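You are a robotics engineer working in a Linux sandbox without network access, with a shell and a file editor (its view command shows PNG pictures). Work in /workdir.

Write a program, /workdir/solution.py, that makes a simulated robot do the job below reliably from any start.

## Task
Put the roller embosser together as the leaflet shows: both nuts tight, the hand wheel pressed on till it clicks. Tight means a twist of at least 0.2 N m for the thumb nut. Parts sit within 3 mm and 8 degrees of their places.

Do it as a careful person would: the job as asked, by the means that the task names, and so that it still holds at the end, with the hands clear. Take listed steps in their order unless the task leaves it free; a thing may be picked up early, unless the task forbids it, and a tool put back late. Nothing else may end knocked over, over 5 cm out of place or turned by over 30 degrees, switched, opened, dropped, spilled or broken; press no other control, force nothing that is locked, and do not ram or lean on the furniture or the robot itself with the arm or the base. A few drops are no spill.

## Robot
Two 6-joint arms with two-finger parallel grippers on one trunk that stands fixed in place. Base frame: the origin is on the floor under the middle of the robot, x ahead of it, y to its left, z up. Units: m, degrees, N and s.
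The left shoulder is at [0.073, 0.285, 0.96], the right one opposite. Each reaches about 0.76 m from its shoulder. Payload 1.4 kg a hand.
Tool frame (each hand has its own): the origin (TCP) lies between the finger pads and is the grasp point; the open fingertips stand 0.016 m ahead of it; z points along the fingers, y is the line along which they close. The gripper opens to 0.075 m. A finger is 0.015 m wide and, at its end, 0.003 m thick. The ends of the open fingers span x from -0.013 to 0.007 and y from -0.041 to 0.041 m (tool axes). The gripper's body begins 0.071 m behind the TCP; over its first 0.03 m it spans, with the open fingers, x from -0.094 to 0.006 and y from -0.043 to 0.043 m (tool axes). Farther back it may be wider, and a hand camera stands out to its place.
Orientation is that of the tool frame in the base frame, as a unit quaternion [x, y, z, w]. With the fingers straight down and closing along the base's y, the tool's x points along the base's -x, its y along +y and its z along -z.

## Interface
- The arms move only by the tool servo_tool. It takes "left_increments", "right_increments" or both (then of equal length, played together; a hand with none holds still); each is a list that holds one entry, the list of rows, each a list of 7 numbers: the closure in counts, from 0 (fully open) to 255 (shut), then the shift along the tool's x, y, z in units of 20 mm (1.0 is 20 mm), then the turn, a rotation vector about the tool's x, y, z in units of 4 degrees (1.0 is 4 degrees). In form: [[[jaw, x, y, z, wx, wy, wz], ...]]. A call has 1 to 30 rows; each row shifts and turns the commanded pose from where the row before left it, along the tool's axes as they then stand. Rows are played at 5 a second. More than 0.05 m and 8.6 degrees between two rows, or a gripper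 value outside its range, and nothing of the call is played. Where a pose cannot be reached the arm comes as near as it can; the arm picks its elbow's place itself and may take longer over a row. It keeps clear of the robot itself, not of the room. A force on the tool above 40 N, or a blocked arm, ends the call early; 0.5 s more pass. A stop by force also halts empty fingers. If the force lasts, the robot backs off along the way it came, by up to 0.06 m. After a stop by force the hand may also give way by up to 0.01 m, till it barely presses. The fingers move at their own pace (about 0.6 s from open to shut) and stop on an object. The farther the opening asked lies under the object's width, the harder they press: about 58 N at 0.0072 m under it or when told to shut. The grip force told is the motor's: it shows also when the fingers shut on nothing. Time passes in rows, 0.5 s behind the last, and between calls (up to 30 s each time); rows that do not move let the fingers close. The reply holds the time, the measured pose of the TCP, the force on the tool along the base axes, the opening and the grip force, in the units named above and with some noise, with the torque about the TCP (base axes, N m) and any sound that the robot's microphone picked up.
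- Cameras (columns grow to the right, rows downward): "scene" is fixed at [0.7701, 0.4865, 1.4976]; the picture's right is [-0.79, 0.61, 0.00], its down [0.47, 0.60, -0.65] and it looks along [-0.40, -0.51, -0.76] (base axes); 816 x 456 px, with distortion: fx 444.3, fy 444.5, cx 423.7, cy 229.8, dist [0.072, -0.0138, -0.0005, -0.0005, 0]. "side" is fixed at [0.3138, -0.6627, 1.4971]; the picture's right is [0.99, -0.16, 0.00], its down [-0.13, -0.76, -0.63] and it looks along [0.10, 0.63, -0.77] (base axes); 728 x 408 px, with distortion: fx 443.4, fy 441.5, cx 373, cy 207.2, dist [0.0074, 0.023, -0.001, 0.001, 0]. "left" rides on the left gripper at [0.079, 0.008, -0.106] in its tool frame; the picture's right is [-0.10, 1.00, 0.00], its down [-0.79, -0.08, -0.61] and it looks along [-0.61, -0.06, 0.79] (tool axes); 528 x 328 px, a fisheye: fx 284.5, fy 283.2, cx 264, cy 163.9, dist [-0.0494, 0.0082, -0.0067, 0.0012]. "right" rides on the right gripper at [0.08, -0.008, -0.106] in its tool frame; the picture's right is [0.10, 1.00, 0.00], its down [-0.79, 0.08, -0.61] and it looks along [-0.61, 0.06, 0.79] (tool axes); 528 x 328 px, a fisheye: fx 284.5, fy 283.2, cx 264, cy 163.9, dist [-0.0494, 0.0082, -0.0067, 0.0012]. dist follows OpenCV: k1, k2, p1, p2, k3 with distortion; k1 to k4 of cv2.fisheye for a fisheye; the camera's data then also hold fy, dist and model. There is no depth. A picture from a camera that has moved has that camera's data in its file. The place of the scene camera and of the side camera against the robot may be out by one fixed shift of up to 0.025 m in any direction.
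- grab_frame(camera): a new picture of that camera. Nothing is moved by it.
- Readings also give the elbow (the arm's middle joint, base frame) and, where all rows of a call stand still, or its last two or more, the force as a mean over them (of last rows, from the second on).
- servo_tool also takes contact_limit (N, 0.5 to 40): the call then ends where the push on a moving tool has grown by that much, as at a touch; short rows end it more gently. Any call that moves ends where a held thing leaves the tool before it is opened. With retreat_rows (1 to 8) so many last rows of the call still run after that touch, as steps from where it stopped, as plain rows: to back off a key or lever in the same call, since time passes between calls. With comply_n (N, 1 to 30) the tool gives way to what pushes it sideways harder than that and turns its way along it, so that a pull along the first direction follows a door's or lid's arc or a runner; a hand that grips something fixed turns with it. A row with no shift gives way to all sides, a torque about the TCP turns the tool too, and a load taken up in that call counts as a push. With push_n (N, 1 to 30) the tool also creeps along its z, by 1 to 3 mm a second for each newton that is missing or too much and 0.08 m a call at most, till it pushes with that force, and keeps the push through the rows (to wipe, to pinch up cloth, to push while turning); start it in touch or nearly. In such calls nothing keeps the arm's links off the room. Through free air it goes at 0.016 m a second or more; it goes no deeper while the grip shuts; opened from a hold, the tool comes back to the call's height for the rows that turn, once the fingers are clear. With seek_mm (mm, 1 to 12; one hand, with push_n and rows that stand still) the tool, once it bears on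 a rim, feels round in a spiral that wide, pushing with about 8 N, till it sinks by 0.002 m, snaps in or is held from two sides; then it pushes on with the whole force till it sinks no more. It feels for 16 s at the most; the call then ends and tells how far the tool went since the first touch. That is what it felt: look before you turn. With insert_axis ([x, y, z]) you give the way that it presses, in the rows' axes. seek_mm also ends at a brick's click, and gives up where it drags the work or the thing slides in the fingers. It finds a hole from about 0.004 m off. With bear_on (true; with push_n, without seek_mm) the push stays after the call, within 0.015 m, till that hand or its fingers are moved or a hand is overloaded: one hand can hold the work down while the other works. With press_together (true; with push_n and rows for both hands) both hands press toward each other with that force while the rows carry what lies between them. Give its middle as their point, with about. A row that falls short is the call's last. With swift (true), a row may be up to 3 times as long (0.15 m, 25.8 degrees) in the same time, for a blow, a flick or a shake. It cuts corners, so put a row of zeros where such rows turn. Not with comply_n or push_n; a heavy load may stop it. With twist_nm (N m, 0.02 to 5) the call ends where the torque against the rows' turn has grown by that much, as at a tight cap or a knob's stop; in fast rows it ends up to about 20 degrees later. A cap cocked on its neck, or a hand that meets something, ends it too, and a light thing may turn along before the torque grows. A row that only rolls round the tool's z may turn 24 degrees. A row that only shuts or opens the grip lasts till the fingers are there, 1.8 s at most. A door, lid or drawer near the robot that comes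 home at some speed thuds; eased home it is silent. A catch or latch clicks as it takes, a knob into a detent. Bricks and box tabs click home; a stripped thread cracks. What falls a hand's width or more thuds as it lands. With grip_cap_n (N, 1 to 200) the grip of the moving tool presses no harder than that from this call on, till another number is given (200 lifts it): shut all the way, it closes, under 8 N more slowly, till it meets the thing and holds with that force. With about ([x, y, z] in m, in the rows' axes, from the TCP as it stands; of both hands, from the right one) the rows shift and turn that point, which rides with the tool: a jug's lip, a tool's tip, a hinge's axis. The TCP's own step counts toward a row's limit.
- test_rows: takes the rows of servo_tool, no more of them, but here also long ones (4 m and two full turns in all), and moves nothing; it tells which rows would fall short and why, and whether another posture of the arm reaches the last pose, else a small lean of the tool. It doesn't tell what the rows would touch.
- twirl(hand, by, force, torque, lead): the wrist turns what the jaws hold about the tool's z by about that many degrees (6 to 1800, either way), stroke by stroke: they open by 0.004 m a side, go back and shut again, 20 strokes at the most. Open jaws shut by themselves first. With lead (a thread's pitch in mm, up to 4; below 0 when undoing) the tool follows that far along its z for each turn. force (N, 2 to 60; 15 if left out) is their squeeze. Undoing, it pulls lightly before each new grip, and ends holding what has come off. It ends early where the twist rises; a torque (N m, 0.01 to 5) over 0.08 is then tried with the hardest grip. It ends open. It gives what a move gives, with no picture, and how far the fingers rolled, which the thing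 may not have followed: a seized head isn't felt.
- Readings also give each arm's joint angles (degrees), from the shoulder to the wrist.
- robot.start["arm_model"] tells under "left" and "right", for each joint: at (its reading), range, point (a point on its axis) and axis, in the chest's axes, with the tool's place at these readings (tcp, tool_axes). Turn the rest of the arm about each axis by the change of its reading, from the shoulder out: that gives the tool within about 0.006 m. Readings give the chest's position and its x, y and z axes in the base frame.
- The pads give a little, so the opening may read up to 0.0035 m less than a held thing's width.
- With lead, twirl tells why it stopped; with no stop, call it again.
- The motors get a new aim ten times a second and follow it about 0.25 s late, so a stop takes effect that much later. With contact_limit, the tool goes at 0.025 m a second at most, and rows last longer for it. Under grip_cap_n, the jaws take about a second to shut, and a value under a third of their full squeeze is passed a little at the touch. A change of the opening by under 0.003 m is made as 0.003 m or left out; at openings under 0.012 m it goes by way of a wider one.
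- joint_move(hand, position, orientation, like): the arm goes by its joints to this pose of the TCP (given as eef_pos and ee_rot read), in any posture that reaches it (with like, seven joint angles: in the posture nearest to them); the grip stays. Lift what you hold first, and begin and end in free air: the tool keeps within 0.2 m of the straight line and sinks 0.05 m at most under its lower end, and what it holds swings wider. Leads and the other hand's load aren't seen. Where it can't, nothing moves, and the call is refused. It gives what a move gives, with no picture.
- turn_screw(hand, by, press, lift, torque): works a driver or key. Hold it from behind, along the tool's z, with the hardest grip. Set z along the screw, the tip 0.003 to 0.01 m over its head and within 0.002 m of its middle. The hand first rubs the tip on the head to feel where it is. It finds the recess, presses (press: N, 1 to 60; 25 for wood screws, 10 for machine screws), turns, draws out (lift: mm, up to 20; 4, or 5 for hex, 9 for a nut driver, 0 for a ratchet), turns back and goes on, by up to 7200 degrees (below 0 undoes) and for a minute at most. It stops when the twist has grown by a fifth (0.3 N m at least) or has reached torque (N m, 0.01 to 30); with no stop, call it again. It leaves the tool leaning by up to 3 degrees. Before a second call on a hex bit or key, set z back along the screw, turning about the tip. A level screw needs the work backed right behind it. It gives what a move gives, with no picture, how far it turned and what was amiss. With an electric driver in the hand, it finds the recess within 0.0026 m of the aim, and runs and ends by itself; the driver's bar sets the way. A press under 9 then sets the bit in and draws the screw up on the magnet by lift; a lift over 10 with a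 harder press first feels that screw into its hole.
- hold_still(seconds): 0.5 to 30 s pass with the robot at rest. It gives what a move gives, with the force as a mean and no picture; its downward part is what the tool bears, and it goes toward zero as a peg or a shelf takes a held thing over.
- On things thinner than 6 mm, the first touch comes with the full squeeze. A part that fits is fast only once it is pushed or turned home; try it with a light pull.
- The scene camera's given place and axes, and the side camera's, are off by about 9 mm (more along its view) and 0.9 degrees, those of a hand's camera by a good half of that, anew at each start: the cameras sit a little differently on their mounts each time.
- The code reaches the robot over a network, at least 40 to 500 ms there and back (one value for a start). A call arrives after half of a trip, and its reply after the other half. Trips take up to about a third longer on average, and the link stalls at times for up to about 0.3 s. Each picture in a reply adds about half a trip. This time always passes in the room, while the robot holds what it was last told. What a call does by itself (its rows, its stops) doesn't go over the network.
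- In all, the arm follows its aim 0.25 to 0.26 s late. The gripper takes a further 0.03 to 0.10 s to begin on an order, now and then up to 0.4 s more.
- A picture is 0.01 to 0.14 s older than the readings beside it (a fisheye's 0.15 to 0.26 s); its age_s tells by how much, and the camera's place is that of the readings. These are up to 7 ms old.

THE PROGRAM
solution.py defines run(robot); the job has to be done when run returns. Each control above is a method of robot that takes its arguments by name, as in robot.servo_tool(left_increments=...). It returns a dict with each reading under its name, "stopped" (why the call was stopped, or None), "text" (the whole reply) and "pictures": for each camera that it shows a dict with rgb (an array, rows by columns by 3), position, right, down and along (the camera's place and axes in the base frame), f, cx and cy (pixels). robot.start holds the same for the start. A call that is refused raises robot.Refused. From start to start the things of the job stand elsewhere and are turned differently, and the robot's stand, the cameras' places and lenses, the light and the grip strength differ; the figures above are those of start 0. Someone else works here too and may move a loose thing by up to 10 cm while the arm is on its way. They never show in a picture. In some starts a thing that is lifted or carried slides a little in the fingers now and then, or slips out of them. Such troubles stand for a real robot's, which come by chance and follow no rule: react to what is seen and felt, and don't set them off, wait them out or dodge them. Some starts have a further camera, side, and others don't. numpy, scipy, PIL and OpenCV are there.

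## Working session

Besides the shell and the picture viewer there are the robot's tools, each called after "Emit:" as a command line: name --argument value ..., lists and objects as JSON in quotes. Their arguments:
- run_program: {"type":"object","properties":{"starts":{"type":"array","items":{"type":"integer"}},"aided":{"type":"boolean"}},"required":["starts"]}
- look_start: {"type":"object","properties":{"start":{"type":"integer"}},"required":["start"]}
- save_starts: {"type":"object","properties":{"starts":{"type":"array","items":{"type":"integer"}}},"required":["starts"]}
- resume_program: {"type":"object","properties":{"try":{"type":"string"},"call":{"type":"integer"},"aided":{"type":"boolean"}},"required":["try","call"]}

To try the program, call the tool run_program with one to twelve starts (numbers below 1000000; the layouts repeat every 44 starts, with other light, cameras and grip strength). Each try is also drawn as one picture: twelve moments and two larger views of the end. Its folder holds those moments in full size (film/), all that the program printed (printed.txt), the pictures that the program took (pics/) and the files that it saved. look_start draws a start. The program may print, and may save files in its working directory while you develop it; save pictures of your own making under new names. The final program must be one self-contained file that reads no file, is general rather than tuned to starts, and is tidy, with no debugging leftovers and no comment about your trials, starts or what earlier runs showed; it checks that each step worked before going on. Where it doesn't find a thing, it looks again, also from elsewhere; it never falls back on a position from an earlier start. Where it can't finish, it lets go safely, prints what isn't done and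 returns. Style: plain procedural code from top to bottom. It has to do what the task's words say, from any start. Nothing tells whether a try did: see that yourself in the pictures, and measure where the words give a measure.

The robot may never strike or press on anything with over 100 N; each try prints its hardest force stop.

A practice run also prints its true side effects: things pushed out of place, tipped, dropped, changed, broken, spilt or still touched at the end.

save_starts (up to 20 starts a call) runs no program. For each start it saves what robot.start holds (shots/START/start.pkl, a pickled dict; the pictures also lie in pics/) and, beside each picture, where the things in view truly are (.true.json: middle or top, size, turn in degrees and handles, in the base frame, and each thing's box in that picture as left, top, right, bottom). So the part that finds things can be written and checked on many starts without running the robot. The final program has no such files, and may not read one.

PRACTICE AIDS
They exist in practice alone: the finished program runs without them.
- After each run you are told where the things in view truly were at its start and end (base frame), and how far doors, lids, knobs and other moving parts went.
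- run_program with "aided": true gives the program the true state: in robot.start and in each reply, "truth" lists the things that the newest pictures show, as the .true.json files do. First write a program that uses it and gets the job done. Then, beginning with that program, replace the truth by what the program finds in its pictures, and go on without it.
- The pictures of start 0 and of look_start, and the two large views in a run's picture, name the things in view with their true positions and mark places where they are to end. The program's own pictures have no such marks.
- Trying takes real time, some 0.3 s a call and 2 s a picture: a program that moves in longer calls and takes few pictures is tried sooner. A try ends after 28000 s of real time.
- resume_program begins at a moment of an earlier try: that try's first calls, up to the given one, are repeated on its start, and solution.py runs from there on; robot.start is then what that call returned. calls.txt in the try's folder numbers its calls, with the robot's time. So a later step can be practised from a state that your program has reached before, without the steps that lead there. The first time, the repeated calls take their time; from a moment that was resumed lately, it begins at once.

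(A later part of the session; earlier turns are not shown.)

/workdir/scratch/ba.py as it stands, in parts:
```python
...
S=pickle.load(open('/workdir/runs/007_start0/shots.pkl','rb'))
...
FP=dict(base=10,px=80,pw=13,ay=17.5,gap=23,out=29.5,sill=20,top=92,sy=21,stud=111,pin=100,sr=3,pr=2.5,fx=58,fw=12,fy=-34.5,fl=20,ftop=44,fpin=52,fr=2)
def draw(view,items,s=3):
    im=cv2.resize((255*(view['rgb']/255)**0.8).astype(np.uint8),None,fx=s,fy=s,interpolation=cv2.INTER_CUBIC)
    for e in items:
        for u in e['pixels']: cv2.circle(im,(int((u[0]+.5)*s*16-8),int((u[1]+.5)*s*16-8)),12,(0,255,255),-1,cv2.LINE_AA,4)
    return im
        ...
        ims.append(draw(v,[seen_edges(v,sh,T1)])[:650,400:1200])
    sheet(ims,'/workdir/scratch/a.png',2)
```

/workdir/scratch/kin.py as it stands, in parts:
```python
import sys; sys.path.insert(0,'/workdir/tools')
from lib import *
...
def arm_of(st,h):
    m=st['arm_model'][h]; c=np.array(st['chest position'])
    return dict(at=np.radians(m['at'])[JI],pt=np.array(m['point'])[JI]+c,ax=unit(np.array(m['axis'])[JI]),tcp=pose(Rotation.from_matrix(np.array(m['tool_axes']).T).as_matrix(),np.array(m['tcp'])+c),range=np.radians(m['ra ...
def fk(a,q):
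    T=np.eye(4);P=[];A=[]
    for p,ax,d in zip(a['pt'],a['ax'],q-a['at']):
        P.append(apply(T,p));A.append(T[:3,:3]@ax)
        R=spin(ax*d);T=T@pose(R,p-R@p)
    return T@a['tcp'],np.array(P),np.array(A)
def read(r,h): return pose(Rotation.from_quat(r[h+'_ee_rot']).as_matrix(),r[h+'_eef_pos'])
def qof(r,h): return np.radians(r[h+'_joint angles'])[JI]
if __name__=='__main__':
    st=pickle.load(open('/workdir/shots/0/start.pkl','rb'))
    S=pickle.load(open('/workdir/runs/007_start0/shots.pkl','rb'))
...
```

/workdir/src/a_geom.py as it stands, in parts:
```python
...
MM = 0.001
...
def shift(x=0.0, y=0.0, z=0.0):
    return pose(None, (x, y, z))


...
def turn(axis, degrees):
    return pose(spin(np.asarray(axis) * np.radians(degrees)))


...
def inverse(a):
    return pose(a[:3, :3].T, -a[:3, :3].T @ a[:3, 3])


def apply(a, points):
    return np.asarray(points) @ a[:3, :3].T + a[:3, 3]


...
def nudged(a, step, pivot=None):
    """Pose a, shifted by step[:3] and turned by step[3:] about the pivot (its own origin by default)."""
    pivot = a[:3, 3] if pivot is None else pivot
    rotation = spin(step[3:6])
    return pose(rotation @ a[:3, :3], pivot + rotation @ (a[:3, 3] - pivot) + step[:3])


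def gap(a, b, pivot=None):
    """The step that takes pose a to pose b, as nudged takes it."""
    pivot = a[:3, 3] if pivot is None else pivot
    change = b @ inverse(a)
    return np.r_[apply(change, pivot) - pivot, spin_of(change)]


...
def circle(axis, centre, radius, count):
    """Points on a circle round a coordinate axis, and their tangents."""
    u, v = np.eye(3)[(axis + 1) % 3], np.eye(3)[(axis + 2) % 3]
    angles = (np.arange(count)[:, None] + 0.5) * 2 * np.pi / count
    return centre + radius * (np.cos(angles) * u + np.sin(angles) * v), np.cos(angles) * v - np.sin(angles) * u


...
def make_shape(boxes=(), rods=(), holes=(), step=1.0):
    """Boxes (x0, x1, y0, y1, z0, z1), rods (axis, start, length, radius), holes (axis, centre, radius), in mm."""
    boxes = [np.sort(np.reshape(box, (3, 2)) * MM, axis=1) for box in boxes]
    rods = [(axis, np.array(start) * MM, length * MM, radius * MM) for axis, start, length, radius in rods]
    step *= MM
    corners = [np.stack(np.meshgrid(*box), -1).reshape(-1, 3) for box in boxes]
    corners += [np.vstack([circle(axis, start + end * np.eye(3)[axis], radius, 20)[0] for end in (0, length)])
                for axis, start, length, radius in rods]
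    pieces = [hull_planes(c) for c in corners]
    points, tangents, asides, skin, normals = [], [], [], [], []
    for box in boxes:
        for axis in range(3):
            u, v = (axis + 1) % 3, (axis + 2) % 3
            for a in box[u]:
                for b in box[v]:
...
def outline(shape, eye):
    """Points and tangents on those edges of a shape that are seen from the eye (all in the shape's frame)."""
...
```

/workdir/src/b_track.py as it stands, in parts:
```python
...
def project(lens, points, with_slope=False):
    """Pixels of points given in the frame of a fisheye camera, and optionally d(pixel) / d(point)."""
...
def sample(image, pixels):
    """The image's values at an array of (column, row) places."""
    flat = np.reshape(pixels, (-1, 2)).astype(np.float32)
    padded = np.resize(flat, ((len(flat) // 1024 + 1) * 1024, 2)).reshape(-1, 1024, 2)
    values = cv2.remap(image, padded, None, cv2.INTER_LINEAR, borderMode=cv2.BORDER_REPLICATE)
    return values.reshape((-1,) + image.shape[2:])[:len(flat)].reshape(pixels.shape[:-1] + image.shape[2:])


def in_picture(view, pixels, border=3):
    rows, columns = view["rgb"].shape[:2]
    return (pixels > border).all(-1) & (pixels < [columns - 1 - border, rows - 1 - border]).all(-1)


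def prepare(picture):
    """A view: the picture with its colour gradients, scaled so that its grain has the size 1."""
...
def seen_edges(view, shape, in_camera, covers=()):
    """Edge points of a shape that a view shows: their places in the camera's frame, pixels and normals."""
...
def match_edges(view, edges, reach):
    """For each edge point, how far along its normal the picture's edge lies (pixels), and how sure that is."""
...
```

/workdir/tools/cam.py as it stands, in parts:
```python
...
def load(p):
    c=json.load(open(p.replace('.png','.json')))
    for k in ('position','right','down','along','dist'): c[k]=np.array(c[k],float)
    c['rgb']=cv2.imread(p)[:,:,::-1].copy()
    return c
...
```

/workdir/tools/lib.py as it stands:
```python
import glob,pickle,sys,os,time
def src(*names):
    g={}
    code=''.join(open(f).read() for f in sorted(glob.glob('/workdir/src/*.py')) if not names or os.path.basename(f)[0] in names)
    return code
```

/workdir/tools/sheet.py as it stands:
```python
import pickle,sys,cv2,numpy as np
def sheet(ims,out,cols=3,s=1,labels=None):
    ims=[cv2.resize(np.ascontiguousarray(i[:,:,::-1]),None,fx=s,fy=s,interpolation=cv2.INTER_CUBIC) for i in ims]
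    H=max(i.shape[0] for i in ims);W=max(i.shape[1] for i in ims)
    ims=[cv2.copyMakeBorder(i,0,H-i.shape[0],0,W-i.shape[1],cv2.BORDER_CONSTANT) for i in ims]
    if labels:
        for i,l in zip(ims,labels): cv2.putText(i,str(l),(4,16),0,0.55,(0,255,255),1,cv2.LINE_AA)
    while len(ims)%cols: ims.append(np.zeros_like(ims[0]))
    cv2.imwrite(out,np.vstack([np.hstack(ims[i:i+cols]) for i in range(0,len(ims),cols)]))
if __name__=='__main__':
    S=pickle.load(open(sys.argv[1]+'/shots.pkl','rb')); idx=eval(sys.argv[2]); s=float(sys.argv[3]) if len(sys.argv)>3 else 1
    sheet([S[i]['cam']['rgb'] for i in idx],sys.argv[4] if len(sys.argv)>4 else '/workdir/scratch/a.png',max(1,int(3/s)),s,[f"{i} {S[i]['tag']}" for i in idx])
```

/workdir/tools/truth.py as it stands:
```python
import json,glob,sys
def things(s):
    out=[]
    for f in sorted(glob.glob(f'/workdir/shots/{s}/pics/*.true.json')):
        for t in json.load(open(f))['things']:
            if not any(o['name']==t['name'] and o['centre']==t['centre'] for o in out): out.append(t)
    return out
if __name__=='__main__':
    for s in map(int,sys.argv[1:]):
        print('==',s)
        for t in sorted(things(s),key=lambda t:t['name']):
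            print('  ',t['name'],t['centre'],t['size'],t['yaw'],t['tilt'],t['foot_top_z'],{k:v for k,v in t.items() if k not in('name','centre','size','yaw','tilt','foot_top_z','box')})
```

```bash
cd /workdir; cat > scratch/ba2.py <<'E'
import sys; sys.path[:0]=['/workdir/tools','/workdir/scratch']
from ba import *
from kin import arm_of,fk,qof,read
from truth import things
def slider(p,h,up,down,step=1.0):
    B=[(-p['w'],p['w'],-p['g'],p['g'],-h/2+down,h/2-up)]
    for t in(-1,1):
        B.append((-p['w'],p['w'],t*p['g'],t*p['c'],-h/2,h/2))
        for s in(-1,1): B.append((s*p['fi'],s*p['w'],t*p['c'],t*p['l'],-h/2,h/2))
    return make_shape(B,step=step)
SP=dict(w=9.5,g=5.5,c=11,fi=7,l=16)
def mat_shape(p):
    return make_shape([(-p['W'],p['W'],-p['L'],p['L'],-9,-p['h']),(-p['W']+p['b'],p['W']-p['b'],-p['L']+p['b'],p['L']-p['b'],-p['h'],0)],step=4)
def roller(p,stub):
    R=[(0,(-p['e'],0,0),2*p['e'],p['sr']),(0,(-p['bl'],0,0),2*p['bl'],p['br'])]
    for s in(-1,1): R.append((0,(s*p['cx']-p['cw']/2,0,0),p['cw'],p['cr']))
    if stub: R+=[(0,(p['e'],0,0),p['e2']-p['e'],p['sr']),(0,(p['e2'],0,0),p['e3']-p['e2'],p['tr'])]
    return make_shape([],R,step=1.5)
def bridge(p):
    B=[(-p['i'],p['i'],-p['w'],p['w'],-3,3)]+[(s*p['i'],s*p['L'],-p['W'],p['W'],-3,3) for s in(-1,1)]
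    return make_shape(B,[],[(2,(s*p['hx'],t*p['hy'],3),p['hr']) for s in(-1,1) for t in(-1,1)],step=1.5)
def feed(p):
    B=[(-p['L'],p['L'],-p['W'],p['W'],-5.5,p['t'])]+[(s*p['r0'],s*p['r1'],-p['W'],p['W'],p['t'],5.5) for s in(-1,1)]
    return make_shape(B,[],[(2,(s*p['hx'],p['hy'],p['t']),p['hr']) for s in(-1,1)],step=1.5)
PAR={'frame':dict(FP),'mat':dict(W=150,L=390,h=1,b=6),'half':dict(SP,h=14,d=5),'double':dict(SP,h=30,d=5),'pad':dict(SP,h=12),
 'rubber':dict(e=92,sr=5,bl=50,br=15,cx=68,cw=4,cr=7,e2=97,e3=111,tr=4),'flower':dict(e=92,sr=5,bl=50,br=15,cx=68,cw=4,cr=7),
 'bridge':dict(i=69,w=12,L=92,W=30,hx=80,hy=21,hr=3.6),'feed':dict(L=66,W=22,t=-1.5,r0=47.5,r1=50.5,hx=58,hy=0,hr=2.7),
 'nut':dict(r=13,h=10,hr=3),'wheel':dict(r=24,h=14,hr=4)}
MAKE={'frame':frame_shape,'mat':mat_shape,'half':lambda p:slider(p,p['h'],p['d'],0),'double':lambda p:slider(p,p['h'],p['d'],p['d']),'pad':lambda p:slider(p,p['h'],0,0),
 'rubber':lambda p:roller(p,1),'flower':lambda p:roller(p,0),'bridge':bridge,'feed':feed,
 'nut':lambda p:make_shape([],[(2,(0,0,-p['h']/2),p['h'],p['r'])],[(2,(0,0,p['h']/2),p['hr'])]),
 'wheel':lambda p:make_shape([],[(0,(-p['h']/2,0,0),p['h'],p['r'])],[(0,(s*p['h']/2,0,0),p['hr']) for s in(-1,1)])}
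NAME={'embosser frame':'frame','half bearing':'half','double bearing':'double','spring pad':'pad','rubber roller':'rubber','flower roller':'flower','top bridge':'bridge','feed plate':'feed','thumb nut':'nut','hand wheel':'wheel'}
def objects(TT):
    O=[]
    for t in TT:
        k=NAME[t['name']];T=shift(*t['centre'])@turn(Z,t['yaw'])
        if k=='frame': T=T@shift(z=-0.056)
        elif k=='rubber': T=T@turn(Z,-90)@shift(x=-0.0095)
        elif k in('flower','wheel'): T=T@turn(Z,90)
        elif t['tilt']==180: T=T@turn(X,180)
        elif t['tilt']: continue
        O.append([k,T,T.copy()])
    w=[o for o in O if o[0]=='wheel'][0][1]
    M=w@turn(Z,90)@shift(-0.026,0.19,-0.024)
    O.append(['mat',M,M.copy()])
    return O
# rough gripper mask
def gmask(view,h):
    m=np.zeros((328,528),np.uint8)
    P=[(198,116),(188,120),(88,240),(120,328),(400,328),(430,240),(342,128),(328,130),(324,274),(266,274),(266,246),(194,240)] if h=='right' else [(202,124),(190,126),(96,245),(130,328),(430,328),(466,240),(352,110),(338,112),(350,246),(278,250),(276,280),(210,280)]
    cv2.fillPoly(m,[np.array(P)],1);return m
def edges_of(v,O,SH,j,sh=None):
    k,T,_=O[j];Ci=inverse(v['cam'])
    cov=[(SH[o[0]]['pieces'],Ci@o[1],0.5*MM) for i,o in enumerate(O) if i!=j and o[0]!='mat' and (k=='mat' or np.linalg.norm(o[1][:3,3]-T[:3,3])<0.2)] if k in('mat','bridge','feed') else []
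    e=seen_edges(v,sh or SH[k],Ci@T,cov)
    keep=sample(v['mask'],e['pixels'])==0
    return {a:b[keep] for a,b in e.items()}
def fitcam(v,O,SH,reaches,only=None):
    for reach in reaches:
        E=[edges_of(v,O,SH,j) for j in range(len(O)) if only is None or O[j][0] in only]
        e={a:np.concatenate([x[a] for x in E]) for a in E[0]}
        if len(e['pixels'])<20: return 0
        d,w=match_edges(v,e,reach)
        J=np.c_[e['slope'],np.cross(e['points']-[0,0,.15],e['slope'])];x=np.zeros(6)
        for k in range(4):
            ww=w*e['length']/(1+((d-J@x)/(0.3*reach))**2)
            x=np.linalg.solve(J.T@(J*ww[:,None])+np.diag([1e5]*3+[3000]*3),J.T@(ww*d))
        v['cam']=v['cam']@inverse(nudged(np.eye(4),x,np.array([0,0,.15])))
    return (w*(abs(d)<1)*e['length']).sum()/e['length'].sum()
if __name__=='__main__':
    O=objects(things(0));SH={k:MAKE[k](PAR[k]) for k in PAR}
    V=[]
    for s in S[:55]:
        v=prepare(s['cam']);v['mask']=gmask(v,s['hand']);v['hand']=s['hand'];V.append(v)
    V[8]['cam']=V[8]['given'];print(fitcam(V[8],O,SH,[16,16,12,12,8,8,6,4,3,3,2],['frame']))
    st=pickle.load(open('/workdir/shots/0/start.pkl','rb'))
    # coarse search over camera turns
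    rng=np.random.default_rng(0)
    for i,v in enumerate(V):
        v['cam']=v['given'].copy()
        blur=cv2.GaussianBlur(v['lines'],(0,0),2.5)
        best=[]
        T,P,A=fk(arm_of(st,v['hand']),qof(S[i]['r'],v['hand']))
        E=[edges_of(v,O,SH,j) for j in range(len(O))]
        e={a:np.concatenate([x[a] for x in E]) for a in E[0]}
        sel=rng.choice(len(e['length']),300,p=e['length']/e['length'].sum())
        n=e['normals'][sel];c=np.c_[n[:,0]**2-n[:,1]**2,2*n[:,0]*n[:,1]];W=apply(v['given'],e['points'][sel])
        tc=T[:3,3]
        def sc(x):
            C=nudged(v['given'],x,tc);px=project(v['lens'],apply(inverse(C),W))
            return ((sample(blur,px)*c).sum(1)*in_picture(v,px)).mean()
        xs=rng.normal(size=(3000,6))*[.005,.005,.005,.06,.06,.04]
        for it in range(5):
            f=np.array([sc(x) for x in xs]);top=xs[np.argsort(-f)[:20]]
            xs=np.vstack([top,np.repeat(top,25,0)+rng.normal(size=(500,6))*np.array([.005,.005,.005,.025,.025,.025])*0.7**it])
        v['cam']=nudged(v['given'],top[0],tc)
        q=fitcam(v,O,SH,[8,6,6,4,4,3,3,2]);v['q']=q
        print(i,round(f.max(),2),round(q,2),gap(v['given'],v['cam'],tc)*([1000]*3+[57.3]*3),flush=True)
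    pickle.dump([(v['cam'],v['q']) for v in V],open('/workdir/scratch/cams.pkl','wb'))
    sheet([draw(V[i],[edges_of(V[i],O,SH,j) for j in range(len(O))],1.5) for i in (0,14,18,26,36,39,43,51)],'/workdir/scratch/a.png',2)
E
time python3 scratch/ba2.py
```

```text
0.5920808872669721
0 0.39 0.56 [-10.14   8.37   8.92   2.17  -6.08   1.66]
1 0.43 0.55 [-10.98   8.17   8.2    2.21  -6.13   1.68]
2 0.39 0.55 [-10.07   7.11  14.84   2.52  -6.25   1.42]
3 0.18 0.18 [ 3.62 -3.5  -0.28 13.44 -4.85 -1.21]
4 0.29 0.54 [-5.71  8.33 11.04  3.72 -4.65  1.55]
5 0.34 0.49 [-1.68  5.39 11.06  3.32 -5.17  1.4 ]
6 0.36 0.52 [-6.34  2.11 16.35  2.68 -6.58  1.42]
7 0.31 0.49 [-15.83  13.57  15.19   2.43  -5.6    1.3 ]
8 0.33 0.56 [-12.9   13.22  11.14   1.47  -5.91   1.79]
9 0.37 0.56 [-14.33  17.05  11.25   1.96  -5.45   1.68]
10 0.35 0.55 [-14.51  16.83  10.71   1.88  -5.51   1.67]
11 0.35 0.54 [-15.58  16.03  10.6    1.85  -5.55   1.69]
12 0.32 0.54 [-15.79  15.55  10.28   1.72  -5.65   1.67]
13 0.31 0.51 [-17.64  11.62  14.24   2.72  -6.81   1.68]
14 0.33 0.61 [-29.84  -7.01 -15.88  -1.11  -1.05   1.85]
15 0.36 0.56 [-2.4  13.56 13.25  4.93 -4.01  1.35]
16 0.28 0.49 [-2.26 18.26 20.16  3.75 -3.76  1.71]
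17 0.31 0.47 [-4.48  7.13 14.25  3.65 -5.91  1.82]
18 0.39 0.62 [-3.74  1.86 11.14 -0.65 -6.5   1.82]
19 0.38 0.6 [-2.53 -2.22 16.92 -0.26 -6.49  1.63]
20 0.37 0.62 [-6.41  5.76 15.53 -0.68 -6.01  1.66]
21 0.38 0.65 [ 1.16  2.72 15.56  1.09 -6.12  1.68]
22 0.36 0.68 [-3.54  7.32 15.46 -0.84 -5.55  1.88]
23 0.39 0.55 [-4.77 -3.99 12.08 -1.84 -6.18  1.71]
24 0.41 0.63 [-3.08 -7.97 15.93 -1.64 -6.23  1.84]
25 0.34 0.65 [-6.93  0.39 15.73 -2.18 -5.56  1.69]
26 0.36 0.56 [ 1.52 -3.23 16.86 -0.25 -5.91  1.73]
27 0.34 0.61 [-4.61  1.91 14.73 -2.47 -5.17  1.8 ]
28 0.45 0.59 [-6.52 -2.95 10.94 -1.03 -6.15  1.65]
29 0.41 0.59 [-3.56 -5.58 16.13 -1.35 -6.25  1.71]
30 0.37 0.66 [-7.75  1.99 15.7  -1.76 -5.72  1.51]
31 0.4 0.53 [ 0.3  -2.13 15.8   0.2  -5.85  1.59]
32 0.44 0.67 [-5.23  4.69 14.38 -1.71 -5.35  1.84]
33 0.39 0.57 [-6.49  4.45  9.84  0.36 -6.56  1.77]
34 0.46 0.6 [-4.19  0.77 15.82  0.8  -6.62  1.58]
35 0.43 0.55 [-7.42  9.92 16.09  0.47 -5.62  1.47]
36 0.42 0.73 [-0.28  5.3  14.32  1.28 -5.67  1.66]
37 0.43 0.62 [-5.14 12.68 15.65  0.39 -5.36  1.9 ]
38 0.09 0.11 [  8.14   1.99  17.83  -6.8    8.73 -10.45]
39 0.45 0.67 [-15.16  -2.79  14.41  -0.55  -6.69   1.56]
40 0.51 0.64 [-20.77   4.51  13.18  -0.49  -5.83   1.68]
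41 0.46 0.69 [-20.44   1.85  15.23  -0.34  -6.39   1.61]
42 0.39 0.35 [-31.08   6.33  15.75  -2.58  -3.11  -0.55]
43 0.41 0.55 [ 2.88  0.99  5.44 -1.65  1.93 -4.16]
44 0.42 0.56 [ 0.14  1.73  4.6  -0.65  2.45 -4.24]
45 0.32 0.55 [-0.83  0.96  3.91 -0.77  1.7  -4.34]
46 0.39 0.44 [ 0.23 -1.06  5.8   0.62  1.79 -4.25]
47 0.45 0.61 [ 2.49 -3.74  6.34 -2.34  1.51 -4.11]
48 0.45 0.48 [ 0.41 -3.68  9.54 -1.35  2.49 -4.64]
49 0.38 0.52 [-0.89 -0.02  4.86 -2.    1.31 -4.15]
50 0.44 0.65 [ 1.88 -2.43  6.29 -2.53  0.88 -4.31]
51 0.48 0.58 [-13.79   1.83  -5.48  -1.28   4.64  -4.16]
52 0.5 0.63 [-2.21 -0.31  5.38 -1.97  0.67 -4.15]
53 0.49 0.56 [-4.27  1.15  6.15 -1.51  2.   -4.03]
54 0.47 0.6 [-9.88  0.48  0.78 -1.15  3.13 -4.28]
real	0m56.117s
user	0m53.625s
sys	0m1.279s
```

View /workdir/scratch/a.png

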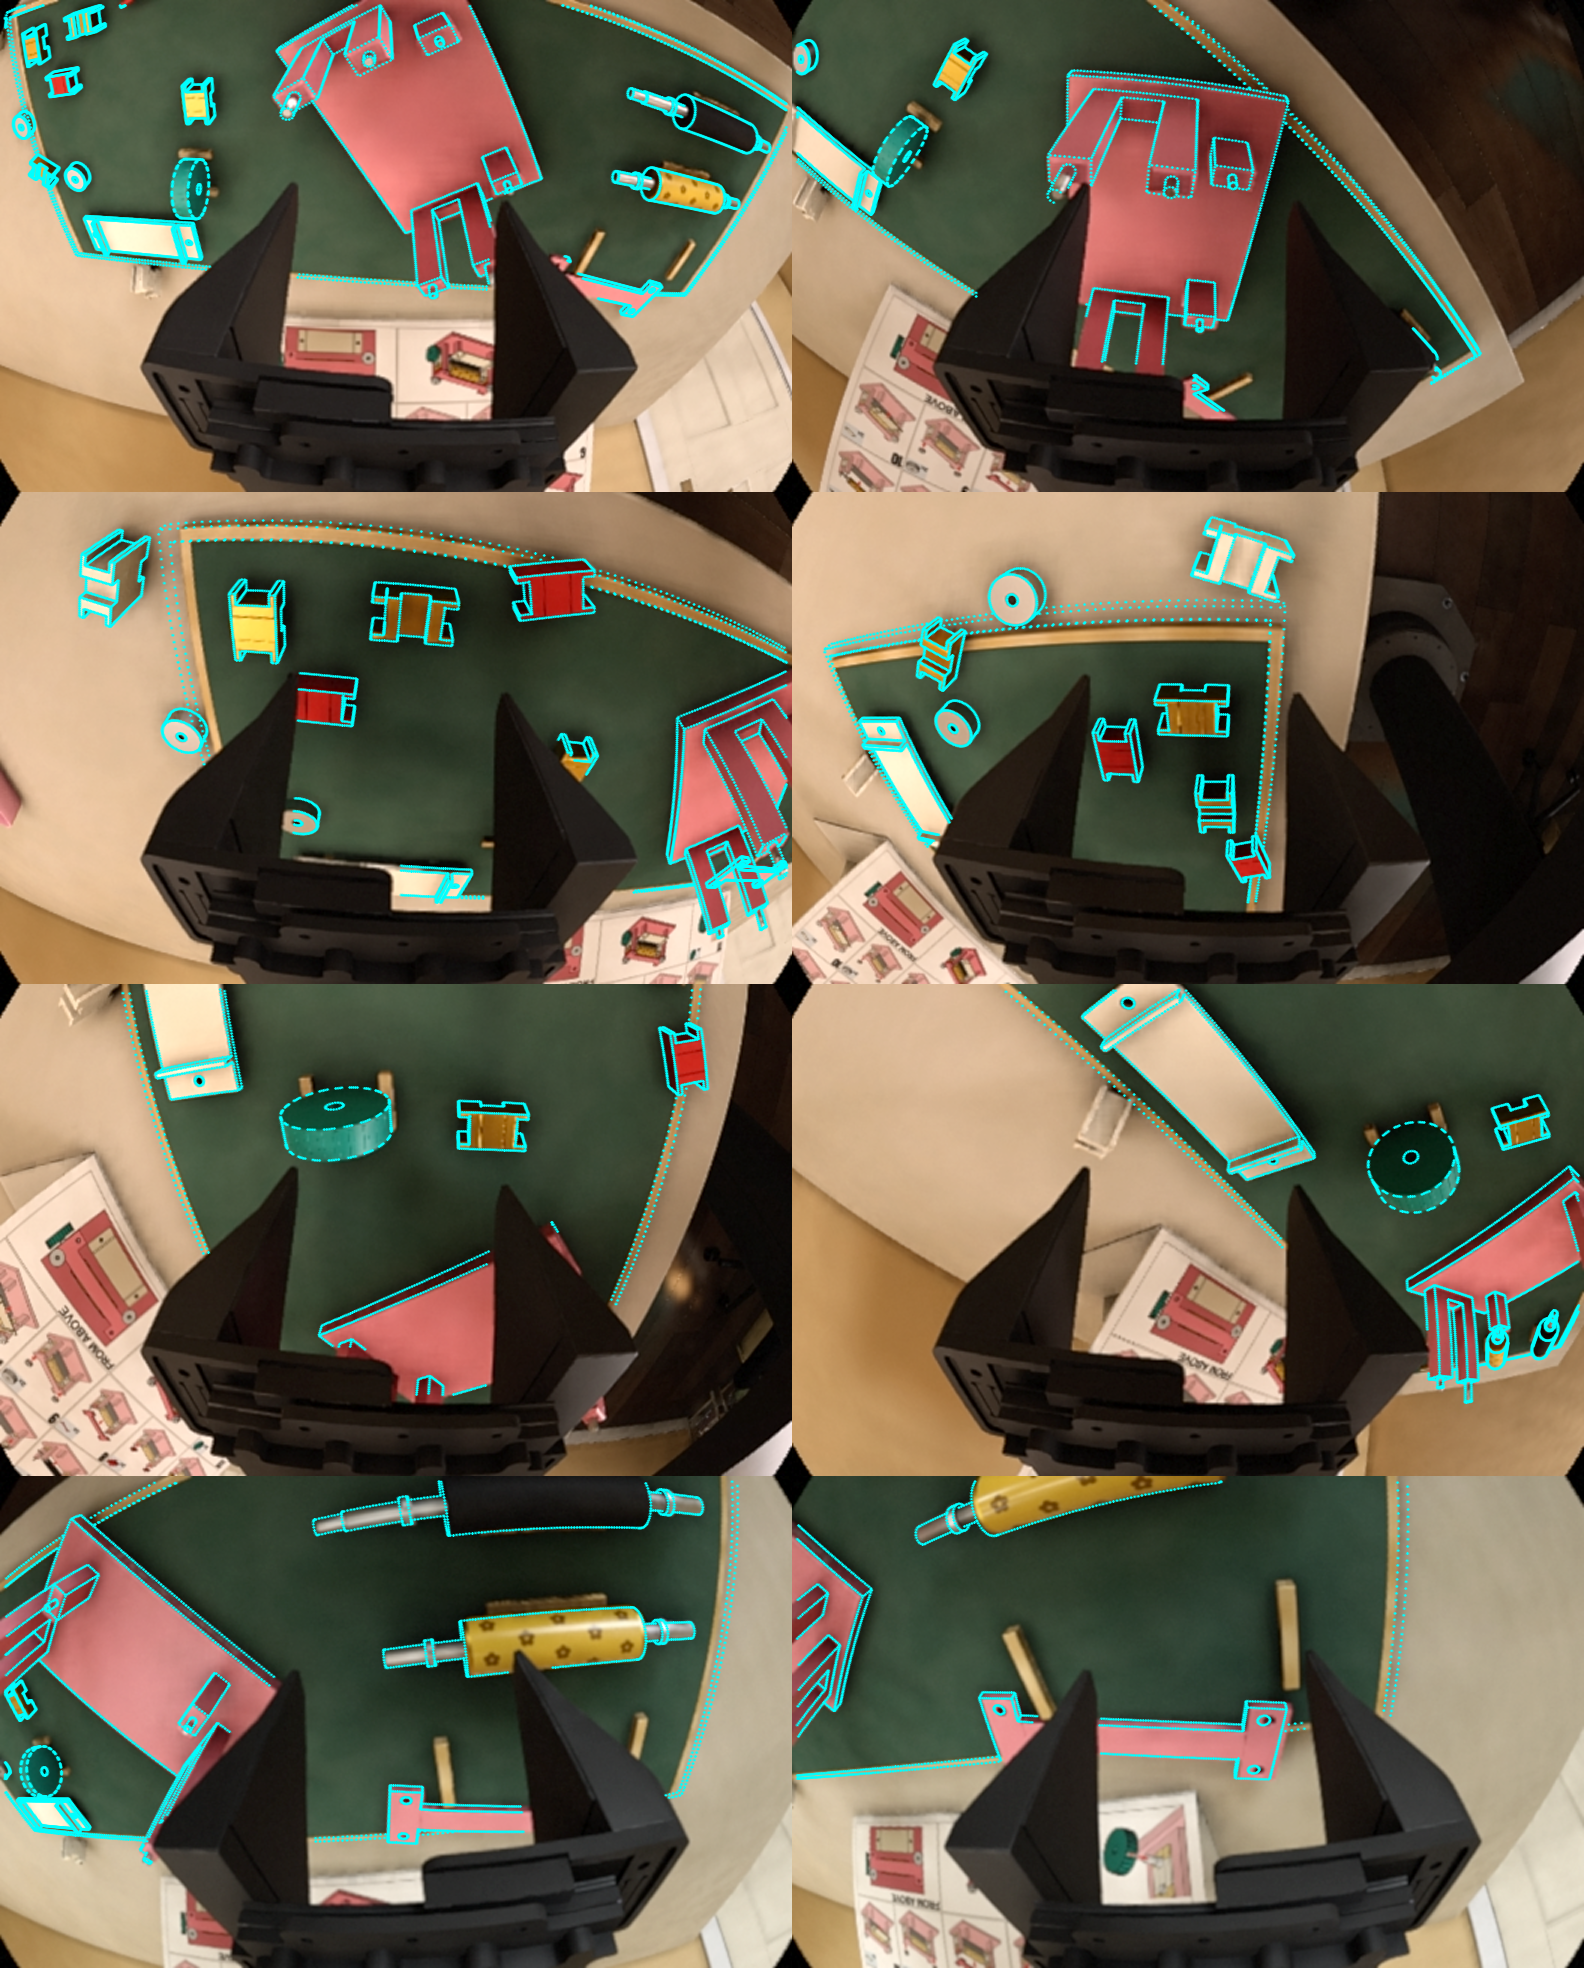

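```bash
cd /workdir; python3 - <<'E'
s=open('src/a_geom.py').read()
s=s.replace("np.vstack([circle(axis, start + end * np.eye(3)[axis], radius, 20)[0] for end in (0, length)])","np.vstack([circle(axis, start + end * np.eye(3)[axis], radius, 16 + int(radius / MM))[0] for end in (0, length)])")
open('src/a_geom.py','w').write(s)
E
cat > scratch/ba3.py <<'E'
import sys; sys.path[:0]=['/workdir/tools','/workdir/scratch']
from ba2 import *
PAR['mat']['L']=380;PAR['mat']['b']=5
O=objects(things(0))
C=pickle.load(open('/workdir/scratch/cams.pkl','rb'))
V=[]
for i,s in enumerate(S[:55]):
    v=prepare(s['cam']);v['mask']=gmask(v,s['hand']);v['hand']=s['hand'];v['cam']=C[i][0];v['i']=i
    if i in(3,38,42,14):
        j=i-1 if i!=38 else 39
        if i==14:j=2
        v['cam']=C[j][0]@inverse(prepare(S[j]['cam'])['given'])@v['given']
    V.append(v)
SH={k:MAKE[k](PAR[k]) for k in PAR}
for v in V:
    if v['i'] in(3,38,42,14): print(fitcam(v,O,SH,[12,12,8,8,6,6,4,4,3,3,2]))
names=[(k,a) for k in PAR for a in PAR[k] if not(k=='mat' and a=='h')]
for it,reach in enumerate([4,4,3,3,2,2,2]):
    SH={k:MAKE[k](PAR[k]) for k in PAR}
    free=it>=2
    DS={(k,a):MAKE[k](dict(PAR[k],**{a:PAR[k][a]+0.001})) for k,a in names} if free else {}
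    n=6*len(V)+6*len(O)+len(names);H=np.zeros((n,n));g=np.zeros(n);tot=0;cnt=0
    for i,v in enumerate(V):
        for j,(k,T,T0) in enumerate(O):
            e=edges_of(v,O,SH,j)
            if len(e['pixels'])<10: continue
            d,w=match_edges(v,e,reach);w=w*e['length']/(1+(d/(0.25*reach))**2)**2
            if k=='mat': w=w*0.5
            sw=e['slope']@v['cam'][:3,:3].T;Pw=apply(v['cam'],e['points'])
            Jo=np.c_[sw,np.cross(Pw-T[:3,3],sw)];Jc=-np.c_[sw,np.cross(Pw-v['cam'][:3,3],sw)]
            cols=list(range(6*i,6*i+6))+list(range(6*(len(V)+j),6*(len(V)+j)+6));J=[Jc,Jo]
            if free:
                from scipy.spatial import cKDTree
                Tc=inverse(v['cam'])@T;Po=apply(inverse(Tc),e['points'])
                for m,(kk,a) in enumerate(names):
                    if kk==k:
                        p2,_=outline(DS[kk,a],inverse(Tc)[:3,3]) if DS[kk,a]['rods'] else (DS[kk,a]['points'],0)
                        dist,ix=cKDTree(p2).query(Po);dp=(p2[ix]-Po)*(dist<5e-6)[:,None]/0.001
                        J.append(((dp@Tc[:3,:3].T)*e['slope']).sum(1)[:,None]);cols.append(6*len(V)+6*len(O)+m)
            J=np.hstack(J);H[np.ix_(cols,cols)]+=J.T@(J*w[:,None]);g[cols]+=J.T@(w*d);tot+=(w*d*d).sum();cnt+=w.sum()
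    for i in range(len(V)): H[range(6*i,6*i+6),range(6*i,6*i+6)]+=[1e4]*3+[100]*3
    for j,(k,T,T0) in enumerate(O):
        s=np.array([.0003,.0003,.0001,.001,.001,.005]) if k!='mat' else np.array([.003,.003,.00005,.0001,.0001,.01])
        if k=='frame': s[2:5]=[.00003,.0002,.0002]
        W=1/s**2;c=range(6*(len(V)+j),6*(len(V)+j)+6);H[c,c]+=W;g[c]+=W*gap(T,T0)
    c=range(6*(len(V)+len(O)),n);H[c,c]+=5
    x=np.linalg.solve(H,g)
    for i,v in enumerate(V): v['cam']=nudged(v['cam'],x[6*i:6*i+6])
    for j,o in enumerate(O): o[1]=nudged(o[1],x[6*(len(V)+j):][:6])
    for m,(k,a) in enumerate(names): PAR[k][a]+=x[6*(len(V)+len(O))+m]
    print(it,np.sqrt(tot/cnt),cnt,flush=True)
for k in PAR: print(k,{a:round(float(b),2) for a,b in PAR[k].items()})
for k,T,T0 in O: print(k,gap(T0,T)*([1000]*3+[57.3]*3))
pickle.dump(([v['cam'] for v in V],O,PAR),open('/workdir/scratch/ba3.pkl','wb'))
E
time python3 scratch/ba3.py
```

```text
0.12454874376519583
0.16851877047296693
0.0776164155054718
0.6063990765762977
0 0.5010983044184321 72902.0608644154
1 0.472376437547424 77708.857686463
2 0.38950849557159384 67961.53747695898
3 0.3396902976405687 78033.92797388975
4 0.25004702561170444 67151.98156005127
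5 0.24441309533087424 68731.63375062773
6 0.2411194424591179 69639.98037452999
frame {'base': 10.9, 'px': 80.16, 'pw': 12.15, 'ay': 17.63, 'gap': 22.58, 'out': 30.12, 'sill': 23.0, 'top': 93.16, 'sy': 20.94, 'stud': 111.41, 'pin': 102.1, 'sr': 2.82, 'pr': 2.39, 'fx': 58.25, 'fw': 11.51, 'fy': -34.38, 'fl': 22.49, 'ftop': 46.27, 'fpin': 54.04, 'fr': 2.01}
mat {'W': 149.28, 'L': 379.4, 'h': 1.0, 'b': 6.06}
half {'w': 9.56, 'g': 5.42, 'c': 11.02, 'fi': 6.64, 'l': 15.86, 'h': 12.73, 'd': 4.92}
double {'w': 9.47, 'g': 5.44, 'c': 10.99, 'fi': 6.57, 'l': 15.77, 'h': 29.4, 'd': 4.86}
pad {'w': 9.61, 'g': 5.5, 'c': 11.08, 'fi': 6.6, 'l': 15.82, 'h': 11.0}
rubber {'e': 91.88, 'sr': 4.84, 'bl': 49.46, 'br': 14.73, 'cx': 67.7, 'cw': 4.41, 'cr': 7.1, 'e2': 96.3, 'e3': 110.57, 'tr': 3.65}
flower {'e': 91.95, 'sr': 4.74, 'bl': 49.37, 'br': 15.36, 'cx': 67.79, 'cw': 4.54, 'cr': 7.2}
bridge {'i': 67.72, 'w': 12.07, 'L': 92.15, 'W': 30.03, 'hx': 79.87, 'hy': 20.94, 'hr': 2.86}
feed {'L': 66.36, 'W': 22.2, 't': -1.78, 'r0': 47.02, 'r1': 49.87, 'hx': 57.96, 'hy': -0.04, 'hr': 2.49}
nut {'r': 13.22, 'h': 9.64, 'hr': 2.58}
wheel {'r': 23.71, 'h': 14.42, 'hr': 4.03}
frame [0.08 0.3  0.09 0.   0.   0.12]
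half [ 0.15 -0.03 -0.01 -0.01 -0.    0.39]
half [ 0.13  0.12 -0.01 -0.   -0.   -0.02]
pad [ 0.35 -0.16  0.08  0.01 -0.02  0.05]
half [-0.17  0.25 -0.13 -0.01 -0.    0.13]
double [ 0.12  0.26  0.11 -0.01  0.01  0.21]
half [ 0.01 -0.27  0.    0.01 -0.01 -0.03]
pad [ 0.11  0.04  0.13 -0.   -0.02  0.02]
rubber [ 0.31  0.12 -0.1   0.02  0.    0.02]
flower [ 0.1  -0.26 -0.08  0.03  0.    0.01]
bridge [-0.42 -0.32 -0.13  0.01 -0.05  0.34]
feed [-0.12 -0.1   0.2  -0.08 -0.09 -0.07]
nut [ 0.01  0.24  0.01  0.    0.01 -0.  ]
nut [-0.11  0.02  0.03 -0.03 -0.05 -0.  ]
wheel [-0.54 -0.21 -0.07  0.02  0.    0.1 ]
mat [-0.31 -0.21 -0.26  0.01 -0.    0.01]
real	1m0.605s
user	1m7.350s
sys	0m0.598s
```

```bash
cd /workdir; cat > scratch/cal.py <<'E'
import sys; sys.path[:0]=['/workdir/tools','/workdir/scratch']
from ba2 import *
from scipy.optimize import least_squares
C,O,PAR=pickle.load(open('/workdir/scratch/ba3.pkl','rb'))
st=pickle.load(open('/workdir/shots/0/start.pkl','rb'))
U=np.array([1000]*3+[57.3]*3)
SH={k:MAKE[k](PAR[k]) for k in PAR}
D=[]
for i,s in enumerate(S[:55]):
    v=prepare(s['cam']);v['mask']=gmask(v,s['hand']);v['cam']=C[i];h=s['hand']
    q=fitcam(v,O,SH,[2]);a=arm_of(st,h);T,P,A=fk(a,qof(s['r'],h))
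    D.append(dict(i=i,h=h,qual=q,given=v['given'],cam=C[i],T=T,P=P,A=A,q=qof(s['r'],h)))
pickle.dump(D,open('/workdir/scratch/cal.pkl','wb'))
for d in D:
    e=gap(d['given'],d['cam'],d['T'][:3,3])
    J=np.c_[np.cross(d['A'],d['T'][:3,3]-d['P']),d['A']].T
    print(d['i'],round(d['qual'],2),e*U,np.degrees(d['q']).round(0),np.degrees(np.linalg.solve(J,e)))
E
python3 scratch/cal.py
```

```text
0 0.66 [-8.95  8.63  9.32  2.17 -5.73  1.62] [31. 54. 38. 88. 90. 31.] [  1.94 -13.12  21.34 -14.24   1.11   0.32]
1 0.65 [-9.92  8.43  8.71  2.22 -5.79  1.63] [32. 55. 37. 88. 90. 29.] [  2.   -14.28  23.73 -15.55   1.16   0.36]
2 0.67 [-8.8   7.56 15.88  2.43 -5.8   1.38] [36. 30. 84. 47. 90.  1.] [ 2.07 -6.95  7.85 -7.02  1.58  0.19]
3 0.13 [-5.1  16.08  3.52  3.59 -5.45 -3.7 ] [ 38.  62.  26.  88.  89. -32.] [  1.78 -19.42  36.76 -23.96   0.86   5.44]
4 0.62 [-5.28  9.41 11.77  3.4  -4.68  1.74] [ 40.  58.  32.  88.  89. -68.] [  1.4  -14.13  24.24 -15.88   0.37  -0.36]
5 0.63 [-1.6   6.66 12.04  2.89 -5.36  1.66] [ 31.  56.  35.  88.  75. -90.] [  0.87 -12.32  20.59 -14.14   0.3   -0.82]
6 0.63 [-5.02  3.58 16.77  2.35 -6.19  1.37] [ 30.  25.  91.  42.  78. -27.] [ 1.18 -6.85  7.32 -6.86  0.95 -0.6 ]
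7 0.58 [-14.91  13.8   16.43   2.43  -5.18   1.3 ] [ 43.  27.  86.  47. 106.  41.] [ 3.46 -5.81  6.01 -5.21  2.41  1.51]
8 0.62 [-11.82  13.07  11.84   1.62  -5.55   1.85] [31. 57. 34. 88. 90. 86.] [  2.56 -13.41  22.37 -14.55   1.5    0.7 ]
9 0.63 [-13.05  16.93  12.27   2.1   -5.02   1.73] [ 38.  56.  36.  88. 100.  92.] [  3.   -10.69  17.3  -11.66   1.41   1.27]
10 0.62 [-13.3   16.63  11.87   2.05  -5.08   1.74] [37. 57. 33. 88. 99. 89.] [  2.99 -12.51  21.06 -13.64   1.47   1.23]
11 0.61 [-14.47  15.69  11.69   2.05  -5.12   1.78] [37. 58. 34. 87. 99. 82.] [  3.   -13.21  22.38 -14.29   1.51   1.19]
12 0.62 [-14.71  15.11  11.53   1.95  -5.2    1.78] [37. 58. 32. 87. 99. 82.] [  2.96 -14.76  25.56 -15.96   1.6    1.14]
13 0.61 [-16.76  11.63  15.39   2.81  -6.4    1.76] [37. 67. 20. 87. 98. 57.] [  2.71 -56.21 108.97 -59.47   1.65   0.79]
14 0.16 [-3.32 -1.14  4.21  4.11 -6.23  1.7 ] [36. 48. 54. 75. 90.  1.] [  0.38 -11.55  18.6  -14.51   0.28  -1.33]
15 0.7 [-2.31 15.05 15.13  3.84 -4.33  1.66] [ 44.  34.  80.  64.  90. -80.] [ 1.82 -4.52  3.74 -5.01  0.3   0.16]
16 0.64 [-3.06 18.42 18.48  3.52 -3.99  1.79] [  43.   28.   90.   61.   90. -118.] [ 2.23 -3.69  1.85 -3.48  0.18  0.43]
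17 0.57 [-3.59  8.73 14.34  3.18 -5.66  1.83] [ 37.  30.  86.  53.  80. -42.] [ 1.61 -6.23  6.61 -6.75  0.76 -0.37]
18 0.69 [-3.28  1.42 10.9  -0.32 -6.44  1.87] [  2.  35. 102.  43.  90.   2.] [ 0.69 -7.33  8.28 -7.36  0.56 -1.18]
19 0.7 [-2.1  -2.13 16.13 -0.16 -6.58  1.65] [  3.  22. 122.  24.  80. -41.] [-0.09 -7.31  6.84 -5.78  0.16 -1.83]
20 0.7 [-5.96  5.73 15.   -0.76 -5.99  1.65] [  2.  22. 122.  26. 101.  46.] [ 1.57 -7.44  7.27 -5.84  0.97 -0.26]
21 0.71 [ 1.56  2.79 14.9   1.13 -6.08  1.63] [ 12.  28. 114.  37.  90. -68.] [ 0.54 -6.57  5.92 -5.53  0.11 -1.1 ]
22 0.75 [-3.21  7.15 14.55 -0.97 -5.65  1.86] [ -1.  25. 118.  35. 100.  79.] [ 1.7  -6.8   6.33 -5.23  0.86 -0.19]
23 0.71 [-3.98 -4.   10.91 -1.59 -6.17  1.82] [-12.  35. 102.  42.  90. -12.] [-0.4  -7.31  8.33 -7.4   0.25 -2.22]
24 0.74 [-2.54 -7.4  15.04 -1.63 -6.25  1.82] [-14.  24. 120.  29.  77. -58.] [-1.3  -6.77  6.38 -5.36 -0.33 -3.18]
25 0.73 [-6.61  0.48 15.19 -2.28 -5.67  1.71] [-14.  22. 121.  23.  97.  30.] [ 0.2  -7.59  7.67 -6.35  0.42 -1.67]
26 0.73 [ 1.64 -2.53 15.77 -0.28 -6.04  1.72] [ -4.  26. 117.  36.  90. -84.] [-0.49 -6.57  5.71 -5.17 -0.2  -2.21]
27 0.75 [-4.32  1.91 14.17 -2.54 -5.22  1.77] [-17.  26. 117.  32.  99.  62.] [ 0.56 -7.04  6.98 -5.87  0.75 -1.3 ]
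28 0.74 [-6.48 -2.61 10.57 -1.15 -6.1   1.66] [-7. 60. 55. 64. 90. -7.] [ -0.13 -11.32  18.37 -13.25   0.35  -1.8 ]
29 0.71 [-3.31 -5.07 15.19 -1.13 -6.26  1.73] [ -8.  44.  86.  41.  78. -52.] [-0.61 -7.36  9.79 -8.3  -0.13 -2.41]
30 0.77 [-7.54  2.14 15.38 -1.8  -5.64  1.45] [-8. 42. 87. 37. 99. 36.] [ 0.53 -8.   10.93 -8.94  0.78 -1.14]
31 0.75 [ 0.22 -1.4  15.11  0.08 -5.86  1.73] [ -1.  48.  79.  53.  90. -81.] [-0.23 -7.11  9.25 -7.98 -0.21 -1.96]
32 0.8 [-4.99  4.73 13.85 -1.75 -5.24  1.77] [-10.  47.  80.  49.  99.  70.] [ 0.82 -7.56 10.39 -8.44  0.77 -1.01]
33 0.69 [-6.05  3.92 10.2   0.64 -6.23  1.81] [13. 56. 58. 66. 90. 13.] [  1.02 -10.29  15.93 -11.86   0.76  -0.79]
34 0.7 [-3.64  1.11 15.72  0.69 -6.4   1.52] [ 14.  38.  90.  39.  82. -31.] [ 0.58 -7.45  9.3  -8.09  0.59 -1.11]
35 0.65 [-7.5   9.56 14.95  0.33 -5.73  1.56] [ 16.  40.  86.  46. 103.  60.] [ 1.97 -7.21  9.08 -7.42  1.3   0.24]
36 0.75 [-0.29  4.76 13.52  1.71 -5.68  1.67] [ 20.  49.  70.  60.  90. -60.] [ 0.73 -7.27  9.67 -8.33  0.26 -0.94]
37 0.68 [-5.19 12.02 14.45  0.25 -5.41  1.89] [ 13.  44.  79.  57. 100.  93.] [ 2.05 -6.71  8.42 -7.01  1.01  0.17]
38 0.08 [-10.65 -19.09   7.95   1.15  -0.64   3.22] [ 9. 75. 18. 90. 90.  9.] [ -1.91 -49.11  97.74 -49.48  -0.85  -5.17]
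39 0.74 [-14.63  -2.54  13.71  -0.48  -6.32   1.57] [  2.  66.  35.  65.  80. -42.] [ -0.01 -24.73  46.04 -27.3    0.31  -1.73]
40 0.74 [-20.07   4.42  12.08  -0.68  -5.6    1.56] [  4.  69.  31.  68. 101.  48.] [  0.97 -31.02  59.13 -33.8    0.96  -0.81]
41 0.77 [-19.97   1.86  14.32  -0.47  -6.31   1.57] [ 4. 78. 16. 75. 97. 24.] [   0.68 -256.71  520.41 -270.09    0.76   -1.06]
42 0.74 [-32.04   2.39   9.1   -0.47  -5.57   1.73] [ 4. 78. 17. 75. 98. 30.] [   0.82 -206.49  418.34 -217.52    0.72   -1.07]
43 0.65 [ 3.3   0.76  5.22 -1.68  2.05 -4.16] [16. 45. 72. 63. 90. 16.] [-0.64  2.35 -4.98  4.14 -2.22 -4.79]
44 0.63 [ 0.89  2.58  4.9  -0.89  2.71 -4.26] [17. 33. 91. 52. 99. 62.] [-1.    1.76 -3.89  3.67 -2.05 -5.18]
45 0.61 [ 0.18  0.23  3.77 -0.7   2.01 -4.33] [ 19.  33.  91.  47.  86. -25.] [-0.45  1.16 -2.82  3.63 -2.06 -4.53]
46 0.57 [ 0.51  1.1   5.32 -0.62  1.82 -4.37] [11. 33. 92. 55. 90. 91.] [-0.57  1.79 -4.01  3.85 -0.94 -4.95]
47 0.67 [ 3.06 -4.22  5.49 -2.5   1.66 -4.11] [-2. 45. 78. 57. 90. -2.] [ 0.04  1.94 -4.48  4.26 -2.46 -4.05]
48 0.75 [ 1.27 -3.98  5.42 -2.22  2.18 -4.62] [-5. 34. 96. 42. 97. 39.] [-0.13  1.68 -4.03  4.22 -2.59 -4.48]
49 0.5 [-0.46 -1.75  4.23 -2.05  1.35 -4.19] [  0.  34.  97.  42.  83. -45.] [-0.51  0.54 -2.09  3.42 -2.6  -4.45]
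50 0.82 [ 2.28 -2.71  5.94 -2.64  1.04 -4.25] [-12.  36.  94.  50.  90.  68.] [-0.35  1.83 -4.06  3.76 -2.34 -4.61]
51 0.7 [-12.96  -0.47  -8.82  -1.73   4.4   -4.37] [ 2. 73. 19. 80. 90.  2.] [ -0.33   8.7  -15.36  10.97  -2.54  -4.4 ]
52 0.72 [-1.48 -0.59  4.58 -2.16  0.98 -4.23] [ 3. 78. 14. 85. 91. 10.] [  -0.35   93.54 -192.22   99.46   -2.44   -4.47]
53 0.71 [-3.44 -0.87  2.85 -1.98  1.77 -4.19] [ 4. 76. 15. 86. 91.  4.] [ -0.26  29.88 -61.39  33.1   -2.31  -4.35]
54 0.73 [-9.   -1.51 -2.32 -1.57  2.99 -4.49] [ 4. 74. 18. 81. 90.  7.] [ -0.14   8.84 -17.19  11.19  -2.3   -4.39]
```

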